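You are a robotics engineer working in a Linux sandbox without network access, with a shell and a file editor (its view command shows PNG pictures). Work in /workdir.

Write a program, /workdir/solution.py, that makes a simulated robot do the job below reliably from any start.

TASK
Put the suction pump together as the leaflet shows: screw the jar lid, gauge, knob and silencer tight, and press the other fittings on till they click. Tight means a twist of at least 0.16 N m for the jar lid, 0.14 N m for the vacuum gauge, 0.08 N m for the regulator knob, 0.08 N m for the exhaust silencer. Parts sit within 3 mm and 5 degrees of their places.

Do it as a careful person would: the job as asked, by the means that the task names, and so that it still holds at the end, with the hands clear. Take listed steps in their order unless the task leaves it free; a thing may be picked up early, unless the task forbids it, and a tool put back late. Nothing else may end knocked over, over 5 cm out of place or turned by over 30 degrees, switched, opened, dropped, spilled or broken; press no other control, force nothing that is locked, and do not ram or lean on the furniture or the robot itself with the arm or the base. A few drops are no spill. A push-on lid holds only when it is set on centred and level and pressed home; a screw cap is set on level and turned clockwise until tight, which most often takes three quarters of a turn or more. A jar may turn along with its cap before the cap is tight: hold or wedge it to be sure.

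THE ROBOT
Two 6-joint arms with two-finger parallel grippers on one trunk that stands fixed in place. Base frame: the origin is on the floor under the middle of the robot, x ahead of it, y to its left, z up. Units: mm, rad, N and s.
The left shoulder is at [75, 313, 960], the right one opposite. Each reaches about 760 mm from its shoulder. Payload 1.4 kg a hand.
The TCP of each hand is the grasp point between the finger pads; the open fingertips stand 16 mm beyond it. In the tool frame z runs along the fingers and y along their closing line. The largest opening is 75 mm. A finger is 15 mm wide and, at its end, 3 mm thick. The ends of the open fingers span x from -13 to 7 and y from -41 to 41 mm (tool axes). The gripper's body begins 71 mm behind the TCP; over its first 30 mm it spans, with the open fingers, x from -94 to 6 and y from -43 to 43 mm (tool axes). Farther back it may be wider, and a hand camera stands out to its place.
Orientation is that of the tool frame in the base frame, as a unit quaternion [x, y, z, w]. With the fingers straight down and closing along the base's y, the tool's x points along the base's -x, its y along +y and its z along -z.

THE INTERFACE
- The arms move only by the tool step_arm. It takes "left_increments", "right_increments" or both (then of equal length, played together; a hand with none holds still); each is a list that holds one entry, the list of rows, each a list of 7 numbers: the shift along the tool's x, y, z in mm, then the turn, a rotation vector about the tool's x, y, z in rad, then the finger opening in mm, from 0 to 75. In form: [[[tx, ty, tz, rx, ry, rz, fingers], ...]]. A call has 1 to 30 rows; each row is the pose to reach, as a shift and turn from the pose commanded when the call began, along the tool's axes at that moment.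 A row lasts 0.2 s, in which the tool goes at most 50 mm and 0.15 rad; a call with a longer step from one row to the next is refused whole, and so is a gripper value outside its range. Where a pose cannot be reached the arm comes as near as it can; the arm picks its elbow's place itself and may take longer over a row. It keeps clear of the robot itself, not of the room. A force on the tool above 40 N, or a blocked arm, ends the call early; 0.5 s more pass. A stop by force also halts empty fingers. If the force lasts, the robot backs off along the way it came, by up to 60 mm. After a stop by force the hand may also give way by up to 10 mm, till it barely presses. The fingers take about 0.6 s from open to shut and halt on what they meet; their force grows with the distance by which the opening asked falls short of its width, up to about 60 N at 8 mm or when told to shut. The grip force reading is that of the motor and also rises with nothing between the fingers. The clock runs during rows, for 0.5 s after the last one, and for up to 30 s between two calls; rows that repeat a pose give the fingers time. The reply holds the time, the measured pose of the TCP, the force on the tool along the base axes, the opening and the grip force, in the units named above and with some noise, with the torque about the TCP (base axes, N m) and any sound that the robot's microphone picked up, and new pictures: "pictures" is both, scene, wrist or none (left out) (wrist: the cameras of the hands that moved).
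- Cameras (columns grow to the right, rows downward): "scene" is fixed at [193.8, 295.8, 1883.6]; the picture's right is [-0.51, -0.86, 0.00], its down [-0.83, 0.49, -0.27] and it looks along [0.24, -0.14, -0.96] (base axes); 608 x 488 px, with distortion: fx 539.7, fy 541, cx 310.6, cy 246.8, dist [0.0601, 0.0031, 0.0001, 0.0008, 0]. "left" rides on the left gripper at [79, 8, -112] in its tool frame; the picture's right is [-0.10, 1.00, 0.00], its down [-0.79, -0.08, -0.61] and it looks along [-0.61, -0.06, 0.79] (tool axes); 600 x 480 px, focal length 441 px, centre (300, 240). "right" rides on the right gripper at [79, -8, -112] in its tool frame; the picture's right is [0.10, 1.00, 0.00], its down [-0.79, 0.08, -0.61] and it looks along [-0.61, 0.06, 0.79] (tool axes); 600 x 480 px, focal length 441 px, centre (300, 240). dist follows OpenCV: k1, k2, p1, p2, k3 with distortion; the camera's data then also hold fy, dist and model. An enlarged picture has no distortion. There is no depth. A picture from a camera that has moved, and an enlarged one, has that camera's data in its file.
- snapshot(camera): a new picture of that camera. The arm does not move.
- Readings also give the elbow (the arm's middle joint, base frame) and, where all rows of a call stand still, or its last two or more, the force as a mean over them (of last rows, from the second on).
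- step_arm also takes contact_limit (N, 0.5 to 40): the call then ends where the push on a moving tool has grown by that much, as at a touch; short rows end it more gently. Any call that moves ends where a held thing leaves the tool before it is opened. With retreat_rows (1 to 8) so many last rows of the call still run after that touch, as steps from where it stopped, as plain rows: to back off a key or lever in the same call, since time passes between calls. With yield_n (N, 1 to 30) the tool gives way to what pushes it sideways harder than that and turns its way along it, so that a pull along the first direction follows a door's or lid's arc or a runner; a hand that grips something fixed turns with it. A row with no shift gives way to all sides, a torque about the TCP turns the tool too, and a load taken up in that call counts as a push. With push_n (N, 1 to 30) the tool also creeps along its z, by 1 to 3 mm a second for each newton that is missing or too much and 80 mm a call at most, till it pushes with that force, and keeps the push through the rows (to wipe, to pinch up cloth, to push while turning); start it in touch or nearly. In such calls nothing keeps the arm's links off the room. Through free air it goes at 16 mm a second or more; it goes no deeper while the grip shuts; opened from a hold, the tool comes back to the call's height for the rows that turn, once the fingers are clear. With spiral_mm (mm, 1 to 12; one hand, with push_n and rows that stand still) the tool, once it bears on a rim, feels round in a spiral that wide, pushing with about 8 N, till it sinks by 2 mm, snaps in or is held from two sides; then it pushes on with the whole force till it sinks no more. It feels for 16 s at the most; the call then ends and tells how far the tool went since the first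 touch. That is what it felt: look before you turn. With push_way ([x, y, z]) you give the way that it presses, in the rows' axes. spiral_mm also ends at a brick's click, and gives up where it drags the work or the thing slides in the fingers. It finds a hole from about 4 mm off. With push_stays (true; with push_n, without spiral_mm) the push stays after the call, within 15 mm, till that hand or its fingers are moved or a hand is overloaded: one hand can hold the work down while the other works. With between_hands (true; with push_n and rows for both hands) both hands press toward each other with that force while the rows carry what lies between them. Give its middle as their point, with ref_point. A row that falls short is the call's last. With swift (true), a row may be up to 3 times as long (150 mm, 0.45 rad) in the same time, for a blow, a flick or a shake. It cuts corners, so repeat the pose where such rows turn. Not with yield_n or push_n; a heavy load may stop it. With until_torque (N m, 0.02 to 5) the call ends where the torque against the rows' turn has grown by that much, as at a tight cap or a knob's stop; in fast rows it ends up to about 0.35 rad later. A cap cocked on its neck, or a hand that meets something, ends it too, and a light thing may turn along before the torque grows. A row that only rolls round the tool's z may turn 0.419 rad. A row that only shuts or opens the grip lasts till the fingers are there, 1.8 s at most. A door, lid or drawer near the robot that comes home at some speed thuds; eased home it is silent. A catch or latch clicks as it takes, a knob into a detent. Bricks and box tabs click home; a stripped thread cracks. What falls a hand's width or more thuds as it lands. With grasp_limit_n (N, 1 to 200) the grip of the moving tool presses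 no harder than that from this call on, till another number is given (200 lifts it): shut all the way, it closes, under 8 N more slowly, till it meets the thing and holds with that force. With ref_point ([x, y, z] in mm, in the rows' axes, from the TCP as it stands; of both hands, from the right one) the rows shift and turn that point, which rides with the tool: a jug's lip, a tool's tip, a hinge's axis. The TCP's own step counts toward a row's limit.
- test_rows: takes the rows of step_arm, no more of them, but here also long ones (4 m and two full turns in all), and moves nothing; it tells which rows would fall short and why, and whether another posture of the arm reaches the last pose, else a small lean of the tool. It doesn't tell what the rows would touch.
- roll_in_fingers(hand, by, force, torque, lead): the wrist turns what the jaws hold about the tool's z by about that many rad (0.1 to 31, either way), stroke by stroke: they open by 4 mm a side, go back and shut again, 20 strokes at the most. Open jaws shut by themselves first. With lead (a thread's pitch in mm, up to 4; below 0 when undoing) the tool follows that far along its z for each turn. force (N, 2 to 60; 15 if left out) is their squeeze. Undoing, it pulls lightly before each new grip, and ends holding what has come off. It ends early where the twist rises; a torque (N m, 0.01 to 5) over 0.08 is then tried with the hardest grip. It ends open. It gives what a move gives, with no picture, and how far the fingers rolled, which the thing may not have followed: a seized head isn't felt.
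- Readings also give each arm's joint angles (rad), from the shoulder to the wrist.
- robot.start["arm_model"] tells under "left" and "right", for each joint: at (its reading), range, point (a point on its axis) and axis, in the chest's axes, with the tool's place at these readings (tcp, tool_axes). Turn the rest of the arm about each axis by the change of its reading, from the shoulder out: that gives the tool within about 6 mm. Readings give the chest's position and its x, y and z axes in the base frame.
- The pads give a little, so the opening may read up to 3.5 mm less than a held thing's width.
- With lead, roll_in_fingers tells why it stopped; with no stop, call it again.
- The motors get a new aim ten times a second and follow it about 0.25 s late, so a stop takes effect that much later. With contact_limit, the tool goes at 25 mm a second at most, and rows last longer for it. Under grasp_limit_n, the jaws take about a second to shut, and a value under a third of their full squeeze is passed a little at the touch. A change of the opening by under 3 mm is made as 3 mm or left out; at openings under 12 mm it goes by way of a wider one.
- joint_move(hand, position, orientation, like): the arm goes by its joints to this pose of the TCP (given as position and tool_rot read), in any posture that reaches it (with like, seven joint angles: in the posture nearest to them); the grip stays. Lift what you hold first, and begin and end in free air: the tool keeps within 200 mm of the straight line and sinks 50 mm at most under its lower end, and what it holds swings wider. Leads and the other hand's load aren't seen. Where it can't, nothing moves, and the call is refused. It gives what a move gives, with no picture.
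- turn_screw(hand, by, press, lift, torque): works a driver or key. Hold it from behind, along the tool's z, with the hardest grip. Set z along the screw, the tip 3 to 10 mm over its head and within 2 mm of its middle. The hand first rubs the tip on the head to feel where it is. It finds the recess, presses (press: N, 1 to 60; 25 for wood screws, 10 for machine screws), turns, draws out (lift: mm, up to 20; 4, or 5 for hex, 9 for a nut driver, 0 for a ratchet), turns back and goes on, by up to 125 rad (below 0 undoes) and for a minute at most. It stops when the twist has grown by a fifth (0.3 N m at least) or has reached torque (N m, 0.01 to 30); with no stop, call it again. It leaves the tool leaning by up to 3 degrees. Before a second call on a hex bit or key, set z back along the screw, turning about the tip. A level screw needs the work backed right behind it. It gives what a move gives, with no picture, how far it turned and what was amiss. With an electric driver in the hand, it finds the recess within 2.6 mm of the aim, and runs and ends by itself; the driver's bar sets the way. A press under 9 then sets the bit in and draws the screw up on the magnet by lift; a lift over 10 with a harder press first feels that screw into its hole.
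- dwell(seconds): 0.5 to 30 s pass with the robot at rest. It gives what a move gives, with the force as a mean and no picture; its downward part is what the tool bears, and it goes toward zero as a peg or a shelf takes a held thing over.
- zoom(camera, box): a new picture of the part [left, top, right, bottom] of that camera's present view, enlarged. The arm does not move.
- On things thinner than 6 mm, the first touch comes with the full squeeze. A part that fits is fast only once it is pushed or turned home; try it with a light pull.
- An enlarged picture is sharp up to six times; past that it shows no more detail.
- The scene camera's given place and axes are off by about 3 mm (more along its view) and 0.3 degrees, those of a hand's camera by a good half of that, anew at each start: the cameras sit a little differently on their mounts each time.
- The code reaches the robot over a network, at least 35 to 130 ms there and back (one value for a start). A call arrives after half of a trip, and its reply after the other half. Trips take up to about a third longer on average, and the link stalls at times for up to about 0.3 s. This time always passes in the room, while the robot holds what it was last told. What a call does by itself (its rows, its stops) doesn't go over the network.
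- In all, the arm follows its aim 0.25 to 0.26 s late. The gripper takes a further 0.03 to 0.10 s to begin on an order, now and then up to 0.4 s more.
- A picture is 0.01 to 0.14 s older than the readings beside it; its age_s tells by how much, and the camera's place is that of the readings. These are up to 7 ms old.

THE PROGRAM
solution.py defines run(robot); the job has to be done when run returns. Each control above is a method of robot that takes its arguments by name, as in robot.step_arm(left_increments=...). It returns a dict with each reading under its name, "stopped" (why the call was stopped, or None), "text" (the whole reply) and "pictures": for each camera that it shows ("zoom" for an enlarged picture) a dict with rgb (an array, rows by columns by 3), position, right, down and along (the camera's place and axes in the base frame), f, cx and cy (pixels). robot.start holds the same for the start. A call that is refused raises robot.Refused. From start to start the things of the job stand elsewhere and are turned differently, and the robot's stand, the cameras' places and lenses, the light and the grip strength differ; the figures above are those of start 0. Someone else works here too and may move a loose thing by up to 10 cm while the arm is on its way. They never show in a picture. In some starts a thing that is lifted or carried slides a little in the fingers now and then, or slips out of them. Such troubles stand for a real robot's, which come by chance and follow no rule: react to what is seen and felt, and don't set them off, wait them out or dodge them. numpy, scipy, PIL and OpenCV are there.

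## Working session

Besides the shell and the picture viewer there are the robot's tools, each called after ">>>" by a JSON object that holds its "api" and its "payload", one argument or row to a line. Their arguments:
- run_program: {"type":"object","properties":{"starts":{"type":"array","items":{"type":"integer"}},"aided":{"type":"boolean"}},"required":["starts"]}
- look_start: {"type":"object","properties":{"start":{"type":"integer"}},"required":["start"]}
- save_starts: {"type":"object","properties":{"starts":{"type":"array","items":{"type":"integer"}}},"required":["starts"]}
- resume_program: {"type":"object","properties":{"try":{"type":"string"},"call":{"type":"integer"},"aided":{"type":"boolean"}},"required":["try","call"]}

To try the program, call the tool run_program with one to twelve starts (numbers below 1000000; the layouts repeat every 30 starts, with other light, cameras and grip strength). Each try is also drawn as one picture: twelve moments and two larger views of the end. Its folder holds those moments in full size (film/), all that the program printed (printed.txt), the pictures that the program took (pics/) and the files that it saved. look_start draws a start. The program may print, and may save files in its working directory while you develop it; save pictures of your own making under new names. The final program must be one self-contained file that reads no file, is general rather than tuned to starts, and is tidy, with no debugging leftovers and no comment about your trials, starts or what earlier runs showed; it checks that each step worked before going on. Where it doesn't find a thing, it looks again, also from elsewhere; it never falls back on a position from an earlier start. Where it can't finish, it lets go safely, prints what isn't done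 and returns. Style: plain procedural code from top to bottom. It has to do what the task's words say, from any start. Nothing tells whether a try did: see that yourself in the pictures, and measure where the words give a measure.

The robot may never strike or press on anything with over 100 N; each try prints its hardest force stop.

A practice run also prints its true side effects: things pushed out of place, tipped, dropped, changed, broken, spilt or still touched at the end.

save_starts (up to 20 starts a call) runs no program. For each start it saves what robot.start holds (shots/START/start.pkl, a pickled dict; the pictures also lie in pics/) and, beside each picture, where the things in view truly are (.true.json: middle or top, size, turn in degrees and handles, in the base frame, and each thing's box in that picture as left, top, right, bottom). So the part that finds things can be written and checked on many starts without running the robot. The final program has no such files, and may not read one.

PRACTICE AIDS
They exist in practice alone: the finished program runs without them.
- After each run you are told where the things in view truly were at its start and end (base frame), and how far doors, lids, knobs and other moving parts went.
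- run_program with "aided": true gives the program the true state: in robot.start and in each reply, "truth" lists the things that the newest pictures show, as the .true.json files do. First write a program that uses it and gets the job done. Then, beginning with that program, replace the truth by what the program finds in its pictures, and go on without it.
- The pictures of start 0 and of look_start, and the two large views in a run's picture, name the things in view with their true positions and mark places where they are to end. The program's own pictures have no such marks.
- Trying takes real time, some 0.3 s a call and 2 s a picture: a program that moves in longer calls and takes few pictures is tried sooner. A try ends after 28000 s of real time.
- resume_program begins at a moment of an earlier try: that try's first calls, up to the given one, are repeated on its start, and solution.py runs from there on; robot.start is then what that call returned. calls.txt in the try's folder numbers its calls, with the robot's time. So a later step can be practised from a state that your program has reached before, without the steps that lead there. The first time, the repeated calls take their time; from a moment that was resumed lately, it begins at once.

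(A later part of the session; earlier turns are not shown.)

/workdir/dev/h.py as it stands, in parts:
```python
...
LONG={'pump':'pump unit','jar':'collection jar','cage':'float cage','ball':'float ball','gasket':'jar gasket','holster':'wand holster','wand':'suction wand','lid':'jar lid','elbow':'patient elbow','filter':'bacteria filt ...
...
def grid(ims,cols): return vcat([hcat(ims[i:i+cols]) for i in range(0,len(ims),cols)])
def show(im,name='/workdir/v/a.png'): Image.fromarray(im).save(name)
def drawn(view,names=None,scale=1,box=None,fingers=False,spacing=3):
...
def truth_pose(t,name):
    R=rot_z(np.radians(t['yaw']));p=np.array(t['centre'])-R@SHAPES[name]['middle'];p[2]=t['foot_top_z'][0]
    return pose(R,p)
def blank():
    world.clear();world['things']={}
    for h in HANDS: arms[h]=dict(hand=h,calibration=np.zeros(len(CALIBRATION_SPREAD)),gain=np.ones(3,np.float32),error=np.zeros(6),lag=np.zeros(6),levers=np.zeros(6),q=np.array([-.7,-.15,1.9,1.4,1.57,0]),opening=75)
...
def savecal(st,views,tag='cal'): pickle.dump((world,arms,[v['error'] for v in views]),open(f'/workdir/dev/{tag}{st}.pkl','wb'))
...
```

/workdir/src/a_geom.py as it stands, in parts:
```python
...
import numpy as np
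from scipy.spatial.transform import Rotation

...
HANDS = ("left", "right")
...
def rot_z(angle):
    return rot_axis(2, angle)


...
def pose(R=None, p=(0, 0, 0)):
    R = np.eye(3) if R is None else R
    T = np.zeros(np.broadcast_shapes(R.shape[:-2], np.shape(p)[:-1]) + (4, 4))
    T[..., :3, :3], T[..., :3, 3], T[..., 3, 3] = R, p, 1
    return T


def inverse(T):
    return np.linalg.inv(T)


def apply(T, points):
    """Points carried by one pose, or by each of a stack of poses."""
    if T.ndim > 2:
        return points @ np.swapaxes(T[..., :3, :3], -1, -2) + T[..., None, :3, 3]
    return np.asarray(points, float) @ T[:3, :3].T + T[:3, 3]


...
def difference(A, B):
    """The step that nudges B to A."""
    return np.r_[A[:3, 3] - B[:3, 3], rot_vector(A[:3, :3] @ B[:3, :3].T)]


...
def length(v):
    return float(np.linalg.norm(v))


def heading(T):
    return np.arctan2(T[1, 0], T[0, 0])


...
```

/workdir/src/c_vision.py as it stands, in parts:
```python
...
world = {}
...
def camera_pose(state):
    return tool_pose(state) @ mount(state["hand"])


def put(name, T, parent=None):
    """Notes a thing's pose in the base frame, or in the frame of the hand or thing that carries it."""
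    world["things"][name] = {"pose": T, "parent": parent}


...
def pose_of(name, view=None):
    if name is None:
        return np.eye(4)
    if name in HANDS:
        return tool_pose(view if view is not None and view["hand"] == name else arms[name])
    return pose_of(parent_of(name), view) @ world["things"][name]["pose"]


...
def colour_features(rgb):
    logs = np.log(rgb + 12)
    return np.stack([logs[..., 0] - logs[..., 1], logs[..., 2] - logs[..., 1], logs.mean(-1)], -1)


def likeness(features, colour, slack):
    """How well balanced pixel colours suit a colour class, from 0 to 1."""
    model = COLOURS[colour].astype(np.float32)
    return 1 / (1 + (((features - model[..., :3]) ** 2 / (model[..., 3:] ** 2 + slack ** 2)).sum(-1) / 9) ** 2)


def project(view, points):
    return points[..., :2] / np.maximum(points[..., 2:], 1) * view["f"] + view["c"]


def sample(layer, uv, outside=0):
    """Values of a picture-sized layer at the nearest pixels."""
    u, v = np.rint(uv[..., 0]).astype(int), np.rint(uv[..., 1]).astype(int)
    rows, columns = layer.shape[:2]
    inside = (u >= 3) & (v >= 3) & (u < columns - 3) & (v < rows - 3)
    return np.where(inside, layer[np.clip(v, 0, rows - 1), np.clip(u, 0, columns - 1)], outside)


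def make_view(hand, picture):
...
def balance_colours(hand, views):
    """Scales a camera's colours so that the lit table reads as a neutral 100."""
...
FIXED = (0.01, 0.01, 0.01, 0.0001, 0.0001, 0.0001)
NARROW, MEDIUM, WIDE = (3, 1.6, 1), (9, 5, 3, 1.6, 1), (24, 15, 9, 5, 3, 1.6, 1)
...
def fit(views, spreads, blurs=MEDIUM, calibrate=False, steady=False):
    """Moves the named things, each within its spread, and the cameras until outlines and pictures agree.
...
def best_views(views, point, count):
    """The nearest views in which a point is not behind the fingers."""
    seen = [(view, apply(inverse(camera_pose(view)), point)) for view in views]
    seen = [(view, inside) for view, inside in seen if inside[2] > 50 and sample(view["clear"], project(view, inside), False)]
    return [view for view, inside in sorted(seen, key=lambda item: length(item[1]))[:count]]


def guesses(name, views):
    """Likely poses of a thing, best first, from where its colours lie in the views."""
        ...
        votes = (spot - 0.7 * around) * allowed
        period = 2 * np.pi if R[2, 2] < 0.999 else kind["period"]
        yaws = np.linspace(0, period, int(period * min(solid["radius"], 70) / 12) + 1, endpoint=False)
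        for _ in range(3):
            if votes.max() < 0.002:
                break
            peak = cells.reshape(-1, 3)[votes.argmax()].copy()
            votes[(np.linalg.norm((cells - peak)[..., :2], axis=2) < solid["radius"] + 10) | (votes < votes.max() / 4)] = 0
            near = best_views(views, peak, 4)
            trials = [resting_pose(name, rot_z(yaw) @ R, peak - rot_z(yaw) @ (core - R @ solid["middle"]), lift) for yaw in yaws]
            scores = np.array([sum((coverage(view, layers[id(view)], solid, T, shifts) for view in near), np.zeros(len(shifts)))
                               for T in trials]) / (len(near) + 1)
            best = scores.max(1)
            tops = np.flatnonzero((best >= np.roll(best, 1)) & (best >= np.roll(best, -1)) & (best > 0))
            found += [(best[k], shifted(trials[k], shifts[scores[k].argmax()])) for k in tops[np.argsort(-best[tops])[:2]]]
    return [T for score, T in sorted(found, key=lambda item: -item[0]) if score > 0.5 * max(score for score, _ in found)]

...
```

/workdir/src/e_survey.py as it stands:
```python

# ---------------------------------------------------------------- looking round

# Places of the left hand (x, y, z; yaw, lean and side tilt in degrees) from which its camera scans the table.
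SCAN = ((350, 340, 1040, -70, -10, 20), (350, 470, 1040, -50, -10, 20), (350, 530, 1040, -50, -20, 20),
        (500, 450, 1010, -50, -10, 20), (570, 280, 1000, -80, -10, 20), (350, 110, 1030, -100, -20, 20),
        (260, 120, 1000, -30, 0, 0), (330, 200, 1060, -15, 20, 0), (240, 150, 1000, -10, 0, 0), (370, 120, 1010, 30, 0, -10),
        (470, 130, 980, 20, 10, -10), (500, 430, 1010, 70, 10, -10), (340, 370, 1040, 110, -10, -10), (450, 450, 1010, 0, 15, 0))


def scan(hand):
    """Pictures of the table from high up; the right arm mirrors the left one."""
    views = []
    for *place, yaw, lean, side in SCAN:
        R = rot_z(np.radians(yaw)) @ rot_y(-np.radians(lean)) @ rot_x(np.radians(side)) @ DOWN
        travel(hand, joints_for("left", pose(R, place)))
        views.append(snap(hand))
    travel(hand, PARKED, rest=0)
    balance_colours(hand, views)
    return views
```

>>> {"api": "run_program", "payload": {
  "starts": [1,2,3,4,7,8,11,13],
  "aided": true
}}

```text
start 1: the program ran to its end; ended at 100 s after 63 calls; force stops 0; side effects: none; picture: runs/015_start1/film.png
truly, at the start (base frame, mm): pump unit middle [488.0, 46.0, 799.0], turned 144.0 degrees; collection jar middle [596.0, 397.0, 794.0], turned -113.0 degrees; float cage middle [581.0, 309.0, 768.0], turned 79.0 degrees; jar gasket middle [498.0, 350.0, 756.0], turned -90.0 degrees; wand holster middle [687.0, 375.0, 783.0], turned 67.0 degrees; suction wand middle [615.0, -339.0, 813.0], turned -84.0 degrees; jar lid middle [493.0, 430.0, 764.0], turned -90.0 degrees; patient elbow middle [402.0, 290.0, 757.0], turned -90.0 degrees; bacteria filter middle [465.0, -260.0, 767.0], turned 140.0 degrees; link pipe middle [404.0, -248.0, 768.0], turned -84.0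 degrees; vacuum gauge middle [554.0, -253.0, 759.0], turned 28.0 degrees; regulator knob middle [538.0, -370.0, 758.0], turned 169.0 degrees; exhaust silencer middle [453.0, -324.0, 756.0], turned 158.0 degrees; carrying handle middle [639.0, -173.0, 775.0], turned -7.0 degrees; fittings tray middle [506.0, -266.0, 762.0], turned -84.0 degrees; jar tray middle [503.0, 350.0, 752.0], turned -90.0 degrees
truly, at the end (base frame, mm): pump unit middle [488.0, 46.0, 799.0], turned 144.0 degrees; collection jar middle [596.0, 397.0, 794.0], turned -113.0 degrees; float cage middle [581.0, 309.0, 768.0], turned 79.0 degrees; float ball middle [498.0, 265.0, 753.0], turned -90.0 degrees; jar gasket middle [498.0, 350.0, 756.0], turned -90.0 degrees; wand holster middle [687.0, 375.0, 783.0], turned 67.0 degrees; suction wand middle [615.0, -339.0, 813.0], turned -84.0 degrees; jar lid middle [493.0, 430.0, 764.0], turned -90.0 degrees; patient elbow middle [402.0, 290.0, 757.0], turned -90.0 degrees; link pipe middle [404.0, -248.0, 768.0], turned -84.0 degrees; vacuum gauge middle [554.0, -253.0, 759.0], turned 28.0 degrees; regulator knob middle [538.0, -370.0, 758.0], turned 169.0 degrees; exhaust silencer middle [453.0, -324.0, 756.0], turned 158.0 degrees; carrying handle middle [639.0, -173.0, 775.0], turned -7.0 degrees; jar tray middle [503.0, 350.0, 752.0], turned -90.0 degrees
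99.5 85.9813117980957

start 2: the program ran to its end; ended at 98 s after 63 calls; force stops 0; side effects: none; picture: runs/015_start2/film.png
truly, at the start (base frame, mm): pump unit middle [493.0, -3.0, 799.0], turned -87.0 degrees; collection jar middle [477.0, 376.0, 794.0], turned -99.0 degrees; float cage middle [591.0, 189.0, 764.0], turned 2.0 degrees; float ball middle [393.0, 211.0, 753.0], turned -89.0 degrees; jar gasket middle [391.0, 296.0, 756.0], turned -89.0 degrees; wand holster middle [572.0, 285.0, 783.0], turned 10.0 degrees; suction wand middle [486.0, -383.0, 813.0], turned -92.0 degrees; jar lid middle [384.0, 376.0, 764.0], turned -89.0 degrees; patient elbow middle [296.0, 234.0, 757.0], turned -89.0 degrees; bacteria filter middle [509.0, -324.0, 763.0], turned 48.0 degrees; link pipe middle [302.0, -277.0, 752.0], turned 170.0 degrees; vacuum gauge middle [394.0, -295.0, 759.0], turned -92.0 degrees; regulator knob middle [434.0, -369.0, 758.0], turned 99.0 degrees; exhaust silencer middle [379.0, -237.0, 757.0], turned 94.0 degrees; carrying handle middle [453.0, -278.0, 752.0], turned -86.0 degrees; jar tray middle [396.0, 297.0, 752.0], turned -89.0 degrees
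truly, at the end (base frame, mm): pump unit middle [493.0, -3.0, 799.0], turned -87.0 degrees; collection jar middle [477.0, 376.0, 794.0], turned -99.0 degrees; float cage middle [591.0, 189.0, 764.0], turned 2.0 degrees; jar gasket middle [391.0, 296.0, 756.0], turned -89.0 degrees; wand holster middle [572.0, 285.0, 783.0], turned 10.0 degrees; suction wand middle [486.0, -383.0, 813.0], turned -92.0 degrees; jar lid middle [384.0, 376.0, 764.0], turned -89.0 degrees; patient elbow middle [296.0, 234.0, 757.0], turned -89.0 degrees; bacteria filter middle [509.0, -324.0, 763.0], turned 48.0 degrees; link pipe middle [302.0, -277.0, 752.0], turned 170.0 degrees; vacuum gauge middle [394.0, -295.0, 759.0], turned -92.0 degrees; regulator knob middle [434.0, -369.0, 758.0], turned 99.0 degrees; exhaust silencer middle [379.0, -237.0, 757.0], turned 94.0 degrees; carrying handle middle [453.0, -278.0, 752.0], turned -86.0 degrees; jar tray middle [396.0, 297.0, 752.0], turned -89.0 degrees; fittings tray middle [389.0, -295.0, 762.0], turned -92.0 degrees
98.0 86.44877481460571

start 3: the program ran to its end; ended at 96 s after 63 calls; force stops 0; side effects: none; picture: runs/015_start3/film.png
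truly, at the start (base frame, mm): pump unit middle [513.0, 153.0, 799.0], turned -150.0 degrees; collection jar middle [520.0, 437.0, 794.0], turned -99.0 degrees; float cage middle [641.0, 378.0, 764.0], turned 146.0 degrees; float ball middle [441.0, 360.0, 753.0], turned -87.0 degrees; jar gasket middle [436.0, 444.0, 756.0], turned -87.0 degrees; wand holster middle [624.0, 527.0, 783.0], turned 62.0 degrees; suction wand middle [584.0, -230.0, 813.0], turned -87.0 degrees; jar lid middle [426.0, 524.0, 764.0], turned -87.0 degrees; patient elbow middle [343.0, 379.0, 757.0], turned -87.0 degrees; bacteria filter middle [576.0, -104.0, 767.0], turned -139.0 degrees; link pipe middle [390.0, -260.0, 752.0], turned 2.0 degrees; vacuum gauge middle [483.0, -135.0, 759.0], turned -123.0 degrees; regulator knob middle [348.0, -207.0, 758.0], turned 94.0 degrees; exhaust silencer middle [419.0, -73.0, 756.0], turned 55.0 degrees; carrying handle middle [507.0, -228.0, 752.0], turned 166.0 degrees; jar tray middle [441.0, 445.0, 752.0], turned -87.0 degrees
truly, at the end (base frame, mm): pump unit middle [513.0, 153.0, 799.0], turned -150.0 degrees; collection jar middle [520.0, 437.0, 794.0], turned -99.0 degrees; float cage middle [641.0, 378.0, 764.0], turned 146.0 degrees; jar gasket middle [436.0, 444.0, 756.0], turned -87.0 degrees; wand holster middle [624.0, 527.0, 783.0], turned 62.0 degrees; suction wand middle [584.0, -230.0, 813.0], turned -87.0 degrees; jar lid middle [426.0, 524.0, 764.0], turned -87.0 degrees; patient elbow middle [343.0, 379.0, 757.0], turned -87.0 degrees; bacteria filter middle [576.0, -104.0, 767.0], turned -139.0 degrees; link pipe middle [390.0, -260.0, 752.0], turned 2.0 degrees; vacuum gauge middle [483.0, -135.0, 759.0], turned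 -123.0 degrees; regulator knob middle [348.0, -207.0, 758.0], turned 94.0 degrees; exhaust silencer middle [419.0, -73.0, 756.0], turned 55.0 degrees; carrying handle middle [507.0, -228.0, 752.0], turned 166.0 degrees; jar tray middle [441.0, 445.0, 752.0], turned -87.0 degrees
96.2 84.45307898521423

start 4: the program ran to its end; ended at 97 s after 63 calls; force stops 0; side effects: none; picture: runs/015_start4/film.png
truly, at the start (base frame, mm): pump unit middle [524.0, -1.0, 799.0], turned -12.0 degrees; collection jar middle [594.0, 403.0, 794.0], turned -99.0 degrees; float ball middle [474.0, 255.0, 753.0], turned -99.0 degrees; jar gasket middle [488.0, 339.0, 756.0], turned -99.0 degrees; wand holster middle [595.0, 296.0, 786.0], turned -11.0 degrees; suction wand middle [553.0, -385.0, 813.0], turned -90.0 degrees; jar lid middle [496.0, 419.0, 764.0], turned -99.0 degrees; patient elbow middle [383.0, 296.0, 757.0], turned -99.0 degrees; bacteria filter middle [458.0, -215.0, 768.0], turned -90.0 degrees; link pipe middle [355.0, -230.0, 752.0], turned -31.0 degrees; vacuum gauge middle [495.0, -306.0, 759.0], turned 158.0 degrees; regulator knob middle [333.0, -390.0, 758.0], turned 81.0 degrees; exhaust silencer middle [414.0, -408.0, 757.0], turned 84.0 degrees; carrying handle middle [577.0, -336.0, 766.0], turned -67.0 degrees; fittings tray middle [453.0, -300.0, 762.0], turned -90.0 degrees; jar tray middle [493.0, 338.0, 752.0], turned -99.0 degrees
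truly, at the end (base frame, mm): pump unit middle [524.0, -1.0, 799.0], turned -12.0 degrees; collection jar middle [594.0, 403.0, 794.0], turned -99.0 degrees; float cage middle [621.0, 162.0, 764.0], turned 173.0 degrees; float ball middle [474.0, 255.0, 753.0], turned -99.0 degrees; jar gasket middle [488.0, 339.0, 756.0], turned -99.0 degrees; wand holster middle [595.0, 296.0, 786.0], turned -11.0 degrees; suction wand middle [553.0, -385.0, 813.0], turned -90.0 degrees; jar lid middle [496.0, 419.0, 764.0], turned -99.0 degrees; patient elbow middle [383.0, 296.0, 757.0], turned -99.0 degrees; bacteria filter middle [458.0, -215.0, 768.0], turned -90.0 degrees; link pipe middle [355.0, -230.0, 752.0], turned -31.0 degrees; vacuum gauge middle [495.0, -306.0, 759.0], turned 158.0 degrees; regulator knob middle [333.0, -390.0, 758.0], turned 81.0 degrees; exhaust silencer middle [414.0, -408.0, 757.0], turned 84.0 degrees; carrying handle middle [577.0, -336.0, 766.0], turned -67.0 degrees; fittings tray middle [453.0, -300.0, 762.0], turned -90.0 degrees
97.1 83.28355526924133

start 7: the program ran to its end; ended at 96 s after 63 calls; force stops 0; side effects: none; picture: runs/015_start7/film.png
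truly, at the start (base frame, mm): pump unit middle [382.0, 15.0, 799.0], turned 172.0 degrees; collection jar middle [479.0, 422.0, 794.0], turned -65.0 degrees; float cage middle [568.0, 438.0, 764.0], turned -167.0 degrees; float ball middle [407.0, 254.0, 753.0], turned -88.0 degrees; jar gasket middle [403.0, 338.0, 756.0], turned -88.0 degrees; wand holster middle [534.0, 323.0, 786.0], turned 34.0 degrees; jar lid middle [395.0, 418.0, 764.0], turned -88.0 degrees; patient elbow middle [309.0, 274.0, 757.0], turned -88.0 degrees; link pipe middle [263.0, -246.0, 766.0], turned -60.0 degrees; vacuum gauge middle [441.0, -311.0, 759.0], turned -92.0 degrees; regulator knob middle [330.0, -326.0, 758.0], turned -52.0 degrees; exhaust silencer middle [368.0, -188.0, 757.0], turned 16.0 degrees; carrying handle middle [545.0, -185.0, 775.0], turned 35.0 degrees; jar tray middle [408.0, 339.0, 752.0], turned -88.0 degrees; fittings tray middle [412.0, -254.0, 762.0], turned -92.0 degrees
truly, at the end (base frame, mm): pump unit middle [382.0, 15.0, 799.0], turned 172.0 degrees; collection jar middle [479.0, 422.0, 794.0], turned -65.0 degrees; float cage middle [568.0, 438.0, 764.0], turned -167.0 degrees; float ball middle [407.0, 254.0, 753.0], turned -88.0 degrees; jar gasket middle [403.0, 338.0, 756.0], turned -88.0 degrees; wand holster middle [534.0, 323.0, 786.0], turned 34.0 degrees; suction wand middle [509.0, -342.0, 813.0], turned -92.0 degrees; jar lid middle [395.0, 418.0, 764.0], turned -88.0 degrees; patient elbow middle [309.0, 274.0, 757.0], turned -88.0 degrees; link pipe middle [263.0, -246.0, 766.0], turned -60.0 degrees; vacuum gauge middle [441.0, -311.0, 759.0], turned -92.0 degrees; regulator knob middle [330.0, -326.0, 758.0], turned -52.0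 degrees; exhaust silencer middle [368.0, -188.0, 757.0], turned 16.0 degrees; carrying handle middle [545.0, -185.0, 775.0], turned 35.0 degrees; jar tray middle [408.0, 339.0, 752.0], turned -88.0 degrees; fittings tray middle [412.0, -254.0, 762.0], turned -92.0 degrees
96.5 85.3334436416626

start 8: the program ran to its end; ended at 100 s after 63 calls; force stops 0; side effects: none; picture: runs/015_start8/film.png
truly, at the start (base frame, mm): pump unit middle [404.0, 151.0, 799.0], turned 36.0 degrees; collection jar middle [421.0, 553.0, 794.0], turned -93.0 degrees; float cage middle [445.0, 405.0, 768.0], turned 74.0 degrees; float ball middle [316.0, 393.0, 753.0], turned -93.0 degrees; jar gasket middle [321.0, 478.0, 756.0], turned -93.0 degrees; wand holster middle [530.0, 361.0, 783.0], turned -147.0 degrees; suction wand middle [457.0, -238.0, 813.0], turned -90.0 degrees; jar lid middle [321.0, 558.0, 764.0], turned -93.0 degrees; patient elbow middle [222.0, 424.0, 757.0], turned -93.0 degrees; bacteria filter middle [310.0, -78.0, 767.0], turned 84.0 degrees; link pipe middle [368.0, -270.0, 766.0], turned 59.0 degrees; vacuum gauge middle [412.0, -62.0, 759.0], turned 12.0 degrees; regulator knob middle [417.0, -172.0, 758.0], turned -34.0 degrees; exhaust silencer middle [276.0, -161.0, 756.0], turned 12.0 degrees; carrying handle middle [502.0, -126.0, 775.0], turned -45.0 degrees; fittings tray middle [357.0, -153.0, 762.0], turned -90.0 degrees
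truly, at the end (base frame, mm): pump unit middle [404.0, 151.0, 799.0], turned 36.0 degrees; collection jar middle [421.0, 553.0, 794.0], turned -93.0 degrees; float cage middle [445.0, 405.0, 768.0], turned 74.0 degrees; float ball middle [316.0, 393.0, 753.0], turned -93.0 degrees; jar gasket middle [321.0, 478.0, 756.0], turned -93.0 degrees; wand holster middle [530.0, 361.0, 783.0], turned -147.0 degrees; suction wand middle [457.0, -238.0, 813.0], turned -90.0 degrees; jar lid middle [321.0, 558.0, 764.0], turned -93.0 degrees; patient elbow middle [222.0, 424.0, 757.0], turned -93.0 degrees; bacteria filter middle [310.0, -78.0, 767.0], turned 84.0 degrees; link pipe middle [368.0, -270.0, 766.0], turned 59.0 degrees; vacuum gauge middle [412.0, -62.0, 759.0], turned 12.0 degrees; regulator knob middle [417.0, -172.0, 758.0], turned -34.0 degrees; exhaust silencer middle [276.0, -161.0, 756.0], turned 12.0 degrees; carrying handle middle [502.0, -126.0, 775.0], turned -45.0 degrees; jar tray middle [326.0, 478.0, 752.0], turned -93.0 degrees
100.0 85.33942914009094

start 11: the program ran to its end; ended at 101 s after 63 calls; force stops 0; side effects: none; picture: runs/015_start11/film.png
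truly, at the start (base frame, mm): pump unit middle [346.0, 140.0, 799.0], turned -90.0 degrees; collection jar middle [485.0, 534.0, 794.0], turned -91.0 degrees; float cage middle [584.0, 394.0, 764.0], turned 103.0 degrees; float ball middle [388.0, 370.0, 753.0], turned -91.0 degrees; jar gasket middle [389.0, 455.0, 756.0], turned -91.0 degrees; wand holster middle [584.0, 568.0, 783.0], turned -152.0 degrees; suction wand middle [549.0, -235.0, 813.0], turned -89.0 degrees; jar lid middle [385.0, 535.0, 764.0], turned -91.0 degrees; patient elbow middle [292.0, 396.0, 757.0], turned -91.0 degrees; bacteria filter middle [421.0, -60.0, 767.0], turned 45.0 degrees; link pipe middle [380.0, -163.0, 752.0], turned -71.0 degrees; vacuum gauge middle [457.0, -202.0, 759.0], turned 120.0 degrees; regulator knob middle [311.0, -100.0, 758.0], turned 74.0 degrees; exhaust silencer middle [526.0, -161.0, 757.0], turned -153.0 degrees; carrying handle middle [523.0, -62.0, 752.0], turned -4.0 degrees; jar tray middle [394.0, 455.0, 752.0], turned -91.0 degrees
truly, at the end (base frame, mm): pump unit middle [346.0, 140.0, 799.0], turned -90.0 degrees; collection jar middle [485.0, 534.0, 794.0], turned -91.0 degrees; float cage middle [584.0, 394.0, 764.0], turned 103.0 degrees; float ball middle [388.0, 370.0, 753.0], turned -91.0 degrees; jar gasket middle [389.0, 455.0, 756.0], turned -91.0 degrees; wand holster middle [584.0, 568.0, 783.0], turned -152.0 degrees; suction wand middle [549.0, -235.0, 813.0], turned -89.0 degrees; jar lid middle [385.0, 535.0, 764.0], turned -91.0 degrees; patient elbow middle [292.0, 396.0, 757.0], turned -91.0 degrees; bacteria filter middle [421.0, -60.0, 767.0], turned 45.0 degrees; link pipe middle [380.0, -163.0, 752.0], turned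 -71.0 degrees; vacuum gauge middle [457.0, -202.0, 759.0], turned 120.0 degrees; regulator knob middle [311.0, -100.0, 758.0], turned 74.0 degrees; exhaust silencer middle [526.0, -161.0, 757.0], turned -153.0 degrees; carrying handle middle [523.0, -62.0, 752.0], turned -4.0 degrees; jar tray middle [394.0, 455.0, 752.0], turned -91.0 degrees
100.5 86.85518860816956

start 13: the program ran to its end; ended at 100 s after 63 calls; force stops 0; side effects: none; picture: runs/015_start13/film.png
truly, at the start (base frame, mm): pump unit middle [415.0, 39.0, 799.0], turned 152.0 degrees; collection jar middle [451.0, 351.0, 794.0], turned -160.0 degrees; float cage middle [464.0, 436.0, 768.0], turned -77.0 degrees; float ball middle [355.0, 256.0, 753.0], turned -93.0 degrees; jar gasket middle [359.0, 341.0, 756.0], turned -93.0 degrees; wand holster middle [557.0, 339.0, 783.0], turned 34.0 degrees; suction wand middle [463.0, -347.0, 813.0], turned -87.0 degrees; jar lid middle [358.0, 422.0, 764.0], turned -93.0 degrees; patient elbow middle [260.0, 286.0, 757.0], turned -93.0 degrees; bacteria filter middle [394.0, -186.0, 767.0], turned 164.0 degrees; link pipe middle [340.0, -313.0, 752.0], turned 97.0 degrees; vacuum gauge middle [253.0, -362.0, 759.0], turned -147.0 degrees; regulator knob middle [414.0, -340.0, 758.0], turned 130.0 degrees; exhaust silencer middle [293.0, -220.0, 757.0], turned 135.0 degrees; carrying handle middle [500.0, -192.0, 775.0], turned -124.0 degrees; fittings tray middle [359.0, -267.0, 762.0], turned -87.0 degrees
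truly, at the end (base frame, mm): pump unit middle [415.0, 39.0, 799.0], turned 152.0 degrees; collection jar middle [451.0, 351.0, 794.0], turned -160.0 degrees; float cage middle [464.0, 436.0, 768.0], turned -77.0 degrees; jar gasket middle [359.0, 341.0, 756.0], turned -93.0 degrees; wand holster middle [557.0, 339.0, 783.0], turned 34.0 degrees; suction wand middle [463.0, -347.0, 813.0], turned -87.0 degrees; jar lid middle [358.0, 422.0, 764.0], turned -93.0 degrees; patient elbow middle [260.0, 286.0, 757.0], turned -93.0 degrees; bacteria filter middle [394.0, -186.0, 767.0], turned 164.0 degrees; link pipe middle [340.0, -313.0, 752.0], turned 97.0 degrees; vacuum gauge middle [253.0, -362.0, 759.0], turned -147.0 degrees; regulator knob middle [414.0, -340.0, 758.0], turned 130.0 degrees; exhaust silencer middle [293.0, -220.0, 757.0], turned 135.0 degrees; carrying handle middle [500.0, -192.0, 775.0], turned -124.0 degrees; jar tray middle [364.0, 341.0, 752.0], turned -93.0 degrees; fittings tray middle [359.0, -267.0, 762.0], turned -87.0 degrees
100.2 86.50784826278687
```

```bash
cd /workdir && ls runs | tail -12 && cat >> dev/h.py <<'EOF'
def loadraw(st):
    f=sorted(glob.glob(f'/workdir/runs/01[45]_start{st}/z.pkl')+glob.glob(f'/workdir/data/scan{st}.pkl'))[-1]
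    truth,raw=pickle.load(open(f,'rb'));blank();views=[];world.update({'unseen top':900,'random':np.random.default_rng(0),'heard':''})
    for h,a,p in raw:
        arms[h].update(a);arms[h]['opening']=float(a['opening']);views.append(make_view(h,p))
    for h in HANDS: balance_colours(h,[v for v in views if v['hand']==h]);arms[h].update(q=PARKED.copy(),grip=75)
    return truth,views
RAWS=(0,1,2,3,4,7,8,9,11,13)
def loadworld(st,tag):
    truth,views=loadraw(st)
    w,a,errs=pickle.load(open(f'/workdir/dev/{tag}{st}.pkl','rb'));world.update(w);arms.update(a)
    for v,e in zip(views,errs): v['error']=e
    return truth,views
EOF
cat > /tmp/t.py <<'EOF'
exec(open('/workdir/dev/h.py').read())
truth,views=loadraw(9)
show(grid([drawn(v,[],0.4) for v in views],7))
EOF
rm -f v/a.png; python /tmp/t.py
```

```text
012_start0
012_start2
014_start0
014_start9
015_start1
015_start11
015_start13
015_start2
015_start3
015_start4
015_start7
015_start8
```

View /workdir/v/a.png

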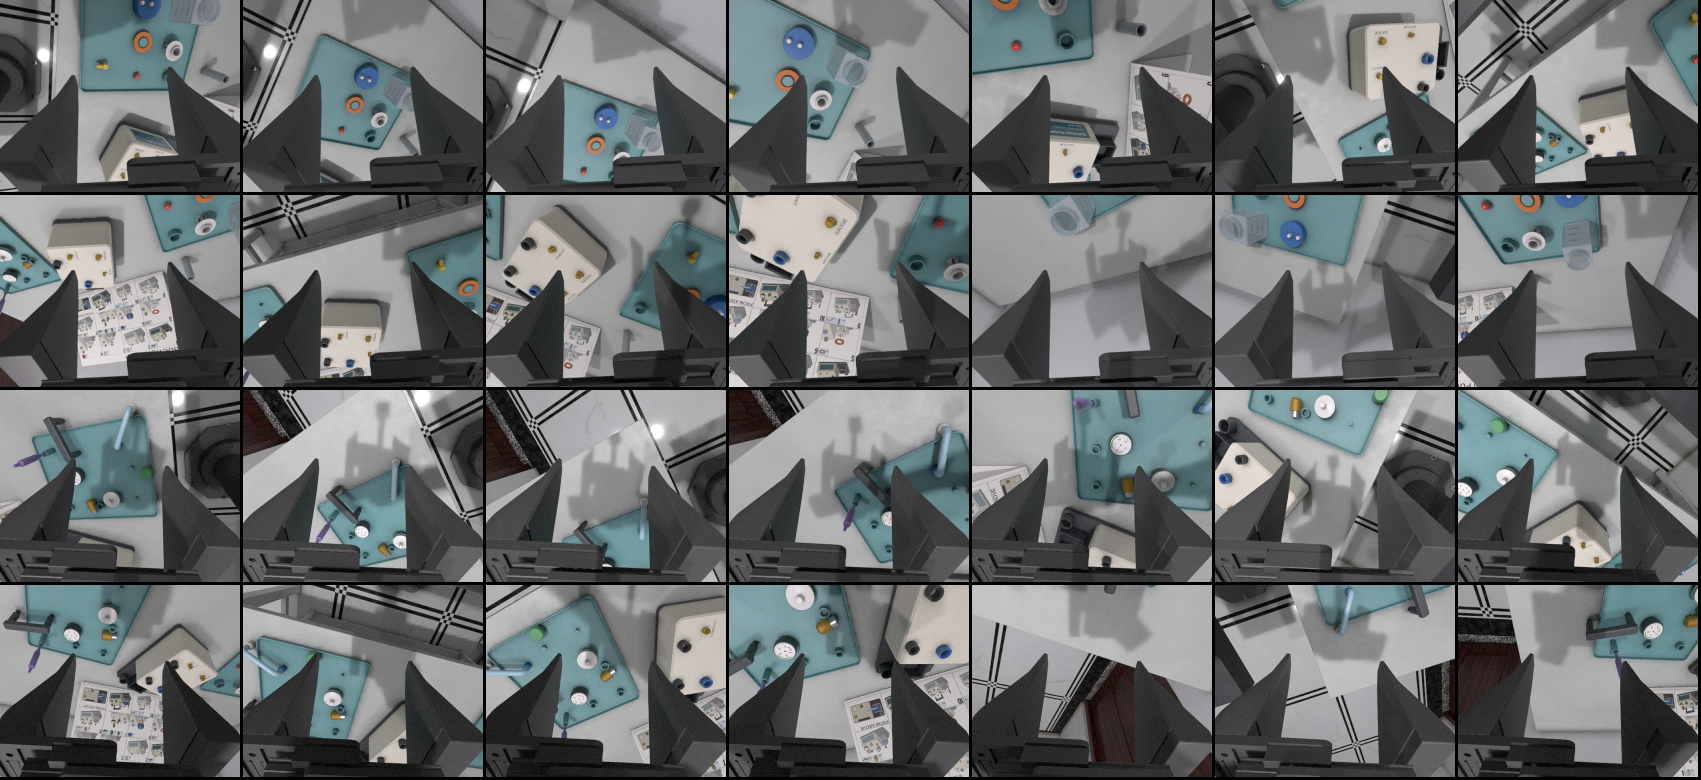

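```bash
cd /workdir && cat > dev/lm.py <<'EOF'
exec(open('/workdir/dev/h.py').read())
for st in map(int,sys.argv[1:]):
    truth,views=loadraw(st)
    for n in ('pump','jar tray'):
        t0=time.time();G=guesses(n,views)
        print(st,n,round(time.time()-t0,1),[(truth[LONG[m]]['centre'][:2],truth[LONG[m]]['yaw']) for m in (('pump',) if n=='pump' else TRAYS)],[(*T[:2,3].round().astype(int).tolist(),round(np.degrees(heading(T)))) for T in G])
EOF
(python dev/lm.py 0 1 2 3 4 > /tmp/a.txt & python dev/lm.py 7 8 9 11 13 > /tmp/b.txt; wait); cat /tmp/a.txt /tmp/b.txt
```

```text
0 pump 2.2 [([487.0, 197.0], 84.0)] [(466, 213, 88), (467, 208, 58)]
0 jar tray 1.3 [([450.0, 494.0], -91.0), ([435.0, -112.0], -91.0)] [(441, -111, 85), (441, -94, 0), (418, 482, 85), (408, 507, 9)]
1 pump 2.0 [([488.0, 46.0], 144.0)] [(478, 55, 146), (473, 115, -136)]
1 jar tray 1.5 [([503.0, 350.0], -90.0), ([506.0, -266.0], -84.0)] [(539, -281, 0), (518, -280, 95), (490, 341, 95), (483, 369, 0), (521, -303, 161)]
2 pump 2.0 [([493.0, -3.0], -87.0)] [(505, 3, -78), (586, -51, -175)]
2 jar tray 1.5 [([396.0, 297.0], -89.0), ([389.0, -295.0], -92.0)] [(378, -285, 85), (392, -295, 0), (392, 303, 85), (400, 302, 171), (410, 270, 95), (432, 270, 0)]
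3 pump 2.0 [([513.0, 153.0], -150.0)] [(504, 175, -146), (491, 170, -107)]
3 jar tray 1.3 [([441.0, 445.0], -87.0), ([479.0, -150.0], -87.0)] [(427, 440, 95), (507, -156, 95), (421, 426, 0), (501, -143, 0)]
4 pump 2.5 [([524.0, -1.0], -12.0)] [(662, -4, 175), (557, 8, -10)]
4 jar tray 1.5 [([493.0, 338.0], -99.0), ([453.0, -300.0], -90.0)] [(483, -285, 85), (501, -287, 9), (514, 352, 171), (502, 338, 152), (518, 303, 85), (546, 334, 0)]
7 pump 2.2 [([382.0, 15.0], 172.0)] [(371, -7, 165), (266, 5, 0)]
7 jar tray 1.5 [([408.0, 339.0], -88.0), ([412.0, -254.0], -92.0)] [(397, -254, 95), (391, -282, 0), (422, 330, 85), (422, 334, 0)]
8 pump 2.0 [([404.0, 151.0], 36.0)] [(392, 157, 29), (473, 218, -146)]
8 jar tray 1.2 [([326.0, 478.0], -93.0), ([357.0, -153.0], -90.0)] [(381, -154, 95), (388, -154, 0), (313, 465, 85), (299, 483, 0)]
9 pump 2.0 [([585.0, 19.0], 161.0)] [(634, 39, -175), (609, 23, 165)]
9 jar tray 1.3 [([500.0, 357.0], -86.0), ([503.0, -250.0], -90.0)] [(561, -263, 0), (567, -235, 95), (496, 360, 95), (507, 354, 9)]
11 pump 2.4 [([346.0, 140.0], -90.0)] [(340, 144, -88), (351, 49, 88)]
11 jar tray 1.4 [([394.0, 455.0], -91.0), ([447.0, -152.0], -89.0)] [(476, -145, 95), (389, 445, 85), (373, 465, 104), (384, 442, 171), (469, -145, 0), (389, 477, 0)]
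13 pump 2.0 [([415.0, 39.0], 152.0)] [(418, 52, 156), (381, 25, 97)]
13 jar tray 1.3 [([364.0, 341.0], -93.0), ([359.0, -267.0], -87.0)] [(345, -268, 95), (385, -287, 9), (360, 345, 85), (336, 357, 9)]
```

```bash
cd /workdir && cat >> src/e_survey.py <<'EOF'


def calibrate_roughly(hand, views):
    """Sets the wrist's offsets so that the trays' colour falls on the same places in all of a hand's views."""
    cells = np.stack(np.meshgrid(np.arange(150, 750, 9), np.arange(-560, 720, 9), [TABLE_Z + 8]), -1).reshape(-1, 3)
    layers = [np.where(likeness(colour_features(view["image"]), TEAL, 0.02) > 0.5, 1, -1) * view["clear"] for view in views]

    def discord(offsets):
        arms[hand]["calibration"][3:6] = offsets
        votes = np.array([sample(layer, project(view, apply(inverse(camera_pose(view)), cells)))
                          for view, layer in zip(views, layers)])
        ayes, noes = (votes > 0).sum(0), (votes < 0).sum(0)
        return (ayes * noes).sum() / (ayes * (ayes + noes - 1) + 1e-3).sum() + offsets @ offsets

    discord(minimize(discord, np.zeros(3), method="Nelder-Mead",
                     options={"initial_simplex": 0.06 * np.eye(4, 3) - 0.015, "xatol": 0.002, "fatol": 1}).x)
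EOF
sed -i 's/^from scipy.spatial.transform import Rotation/from scipy.optimize import minimize\nfrom scipy.spatial.transform import Rotation/' src/a_geom.py
cat > dev/lm.py <<'EOF'
exec(open('/workdir/dev/h.py').read())
for st in map(int,sys.argv[1:]):
    truth,views=loadraw(st);ref=pickle.load(open(f'dev/cal{st}.pkl','rb'))[1]
    for h in HANDS:
        t0=time.time();calibrate_roughly(h,[v for v in views if v['hand']==h]);print(st,h,round(time.time()-t0,1),(arms[h]['calibration'][3:6]*1e3).round(),(ref[h]['calibration'][:6]*1e3).round(),end=' ')
    print()
    for n in ('pump','jar tray'):
        t0=time.time();G=guesses(n,views)
        print('   ',[(*map(int,truth[LONG[m]]['centre'][:2]),int(truth[LONG[m]]['yaw'])) for m in (('pump',) if n=='pump' else TRAYS)],[(*T[:2,3].round().astype(int).tolist(),round(np.degrees(heading(T)))) for T in G[:4]])
EOF
(python dev/lm.py 0 1 2 3 4 > /tmp/a.txt & python dev/lm.py 7 8 9 11 13 > /tmp/b.txt; wait); cat /tmp/a.txt /tmp/b.txt
```

```text
0 left 0.7 [-79. -49.  48.] [ -5.   8.  -7. -85. -47.  41.] 0 right 0.6 [ 23.   7. -53.] [ -6.   3.  -1.  13.  -4. -55.] 
    [(487, 197, 84)] [(513, 183, 88), (586, 226, 175)]
    [(450, 494, -91), (435, -112, -91)] [(465, 475, 95), (433, -113, 85), (447, -110, 0), (459, 503, 0)]
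1 left 0.5 [-20.   7.  -5.] [ -8.  12.  -8. -37.  11.  -8.] 1 right 0.5 [ 22. -12. -63.] [ -9.  17. -17.  24. -30. -84.] 
    [(488, 46, 144)] [(496, 48, 146), (500, 95, -156)]
    [(503, 350, -90), (506, -266, -84)] [(520, -286, 9), (512, 352, 85), (508, -266, 95), (512, 369, 0)]
2 left 0.6 [77. -6. 28.] [  2.  22. -24.  86.   3.  41.] 2 right 0.5 [-13.  16.  28.] [  3.  12. -14. -11.  18.  32.] 
    [(493, -3, -87)] [(496, -8, -88), (614, -79, 165)]
    [(396, 297, -89), (389, -295, -92)] [(388, -290, 85), (402, -314, 0), (353, 289, 95), (369, 312, 171)]
3 left 0.5 [-49. -19.  16.] [ -5.  11.   7. -72. -27.  20.] 3 right 0.6 [ -5. -13.  -9.] [ -6.  22.  -7. -17. -23. -22.] 
    [(513, 153, -150)] [(530, 146, -156), (556, 103, 165)]
    [(441, 445, -87), (479, -150, -87)] [(452, 444, 95), (473, 444, 0), (497, -137, 85), (501, -140, 9)]
4 left 0.6 [ 82.   4. -12.] [ 2. 27.  4. 67.  7. -9.] 4 right 0.6 [ 56.  -1. -20.] [  3.  16. -17.  67.   8.  -3.] 
    [(524, -1, -12)] [(521, 5, 0), (627, 1, 175)]
    [(493, 338, -99), (453, -300, -90)] [(446, -304, 95), (453, -276, 0), (462, 348, 85), (492, 333, 76)]
7 left 0.6 [ 19.  22. -42.] [  4.  20. -18.  18.  21. -45.] 7 right 0.6 [-56.  11.  88.] [  5.  19. -11. -58.   5. 101.] 
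    [(382, 15, 172)] [(392, 16, 175), (298, 28, -10)]
    [(408, 339, -88), (412, -254, -92)] [(422, -252, 85), (436, -263, 0), (404, 344, 95), (386, 340, 161)]
8 left 0.5 [-53.  14.  11.] [ -3.  10.  -7. -57.  18.   8.] 8 right 0.6 [  8. -35. -34.] [ -5.  30. -21.   4. -36. -48.] 
    [(404, 151, 36)] [(416, 150, 39), (420, 153, 19)]
    [(326, 478, -93), (357, -153, -90)] [(358, -144, 95), (379, -144, 0), (333, 475, 85), (347, 493, 0)]
9 left 0.5 [ 3.  0. -9.] [ -6.  18. -14.  10.   1.  -7.] 9 right 0.7 [ 90. -22.  11.] [ -7.  26. -13.  89. -25.  -1.] 
    [(585, 19, 161)] [(584, 18, 165), (583, 72, -117)]
    [(500, 357, -86), (503, -250, -90)] [(504, -230, 95), (515, -264, 9), (524, -260, 0), (501, 359, 95)]
11 left 0.5 [-14.   9.   4.] [ -4.  19.  11. -30.   4.   6.] 11 right 0.5 [ 45. -32. -30.] [ -6.  19. -20.  56. -42. -39.] 
    [(346, 140, -90)] [(358, 139, -88), (407, 107, -175)]
    [(394, 455, -91), (447, -152, -89)] [(443, -145, 95), (373, 466, 95), (394, 450, 85), (389, 461, 171)]
13 left 0.6 [-18. -13. -17.] [  2.  24.  -3. -29.  -7.  -5.] 13 right 0.6 [-35.   2.  11.] [  2.  22. -26. -26.  -1.  18.] 
    [(415, 39, 152)] [(423, 35, 156), (413, 36, 117)]
    [(364, 341, -93), (359, -267, -87)] [(388, -268, 95), (368, 332, 85), (400, -287, 9), (368, 321, 0)]
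```

```bash
cd /workdir && sed -i 's/            near = best_views(views, peak, 4)/            near = best_views(views, peak, 4 if name in PARTS else 12)/' src/c_vision.py && cat > dev/lm.py <<'EOF'
exec(open('/workdir/dev/h.py').read())
for st in map(int,sys.argv[1:]):
    truth,views=loadraw(st);t0=time.time()
    for h in HANDS: calibrate_roughly(h,[v for v in views if v['hand']==h])
    put('pump',guesses('pump',views)[0])
    G=guesses('jar tray',views);A=G[0];B=next(T for T in G if length(T[:3,3]-A[:3,3])>250)
    for n,T in zip(TRAYS,sorted((A,B),key=lambda T:-T[1,3])): put(n,T@pose(rot_z(np.pi)))
    f=lambda:[(difference(pose_of(n),truth_pose(truth[LONG[n]],n))[[0,1,5]]*[1,1,57]).round().astype(int).tolist() for n in LANDMARKS]
    a=f();t1=time.time()
    s=fit(views,{n:(30,30,.05,.0002,.0002,.1) for n in LANDMARKS},(40,)+WIDE+(1,),True)
    t2=time.time();print(st,round(t1-t0),round(t2-t1),a,f(),[round(float(x[0]),2) for x in s.values()])
    keep={n:pose_of(n) for n in TRAYS}
    for n in TRAYS: del world['things'][n]
    for m,T in keep.items():
        o=[]
        near=best_views(views,T[:3,3],5)
        for n in TRAYS:
            for a in (0,np.pi):
                put(n,T@pose(rot_z(a)));o.append(round(float(fit(near,{n:FIXED},(1,),steady=True)[n][0]),3));del world['things'][n]
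        print('   ',m,o,end='')
    for n in TRAYS: put(n,keep[n])
    print()
    savecal(st,views,'lm')
EOF
(python dev/lm.py 0 1 2 3 4 > /tmp/a.txt & python dev/lm.py 7 8 9 11 13 > /tmp/b.txt; wait); cat /tmp/a.txt /tmp/b.txt
```

```text
0 6 4 [[26, -14, 4], [14, -14, -4], [-2, -1, -4]] [[14, -6, 0], [14, -4, 0], [11, -6, 0]] [0.67, 0.35, 0.46]
    jar tray [0.381, 0.356, 0.34, 0.345]    fittings tray [0.438, 0.436, 0.47, 0.432]
1 6 4 [[8, 2, 2], [-7, -5, 5], [2, 0, -1]] [[4, 1, 0], [2, 3, 0], [4, 1, 1]] [0.66, 0.4, 0.48]
    jar tray [0.361, 0.332, 0.327, 0.36]    fittings tray [0.353, 0.383, 0.428, 0.397]
2 6 4 [[3, -5, -1], [-43, -8, 4], [-1, -3, -3]] [[-5, -2, 0], [-6, 0, 0], [-9, -2, 0]] [0.66, 0.44, 0.49]
    jar tray [0.428, 0.404, 0.408, 0.414]    fittings tray [0.45, 0.455, 0.528, 0.472]
3 6 4 [[17, -7, -6], [2, -1, 2], [11, 7, 2]] [[8, 0, 0], [6, 0, 1], [10, -1, 0]] [0.64, 0.42, 0.52]
    jar tray [0.411, 0.383, 0.387, 0.392]    fittings tray [0.454, 0.462, 0.515, 0.458]
4 6 3 [[-2, 2, 2], [-31, 10, 4], [-7, -4, 5]] [[-14, 0, 0], [-15, 2, -1], [-16, -1, 0]] [0.64, 0.42, 0.44]
    jar tray [0.395, 0.382, 0.368, 0.389]    fittings tray [0.41, 0.399, 0.444, 0.418]
7 5 4 [[10, 1, 3], [-4, 5, 3], [10, 2, -3]] [[7, 3, 0], [6, 4, 1], [6, 3, 0]] [0.68, 0.42, 0.49]
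    jar tray [0.428, 0.401, 0.395, 0.415]    fittings tray [0.403, 0.405, 0.468, 0.398]
8 6 3 [[12, -1, 3], [7, -3, -2], [1, 9, 5]] [[7, 1, 1], [4, 0, 0], [9, -1, 0]] [0.6, 0.35, 0.42]
    jar tray [0.309, 0.282, 0.277, 0.287]    fittings tray [0.357, 0.364, 0.405, 0.358]
9 6 4 [[-1, -1, 4], [1, 2, 1], [-6, 17, -5]] [[-7, 1, 0], [-9, 3, 0], [-9, 1, 0]] [0.63, 0.39, 0.46]
    jar tray [0.392, 0.359, 0.352, 0.375]    fittings tray [0.349, 0.373, 0.432, 0.368]
11 5 4 [[0, -1, 2], [0, -5, -4], [4, 9, -6]] [[-4, 2, 0], [-6, 3, 1], [-2, 2, 0]] [0.64, 0.43, 0.51]
    jar tray [0.421, 0.4, 0.389, 0.398]    fittings tray [0.443, 0.446, 0.49, 0.449]
13 5 3 [[8, -4, 4], [9, -1, -2], [29, -1, 2]] [[10, -1, 0], [9, 0, 0], [8, -1, 0]] [0.68, 0.44, 0.49]
    jar tray [0.439, 0.435, 0.428, 0.426]    fittings tray [0.387, 0.397, 0.472, 0.406]
```

```bash
cd /workdir && cat > /tmp/t.py <<'EOF'
exec(open('/workdir/dev/h.py').read())
def busy(view):
    b=np.log(view['image'].mean(2)+12)
    fine=np.abs(b-cv2.GaussianBlur(b,(0,0),2.0))>0.02
    return np.clip(cv2.GaussianBlur(fine.astype(np.float32),(0,0),9)*3,0,1)*(cv2.GaussianBlur(b,(0,0),5)>4.3)
ims=[]
for st in (0,8,13):
    truth,views=loadworld(st,'lm')
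    for k in (7,10,21):
        v=views[k];ims+=[drawn(v,[],0.45),cv2.resize((busy(v)*v['clear']*255).astype(np.uint8),None,fx=.45,fy=.45)[...,None].repeat(3,2)]
show(grid(ims,6))
EOF
rm -f v/a.png; python /tmp/t.py
```

```text
(no output)
```

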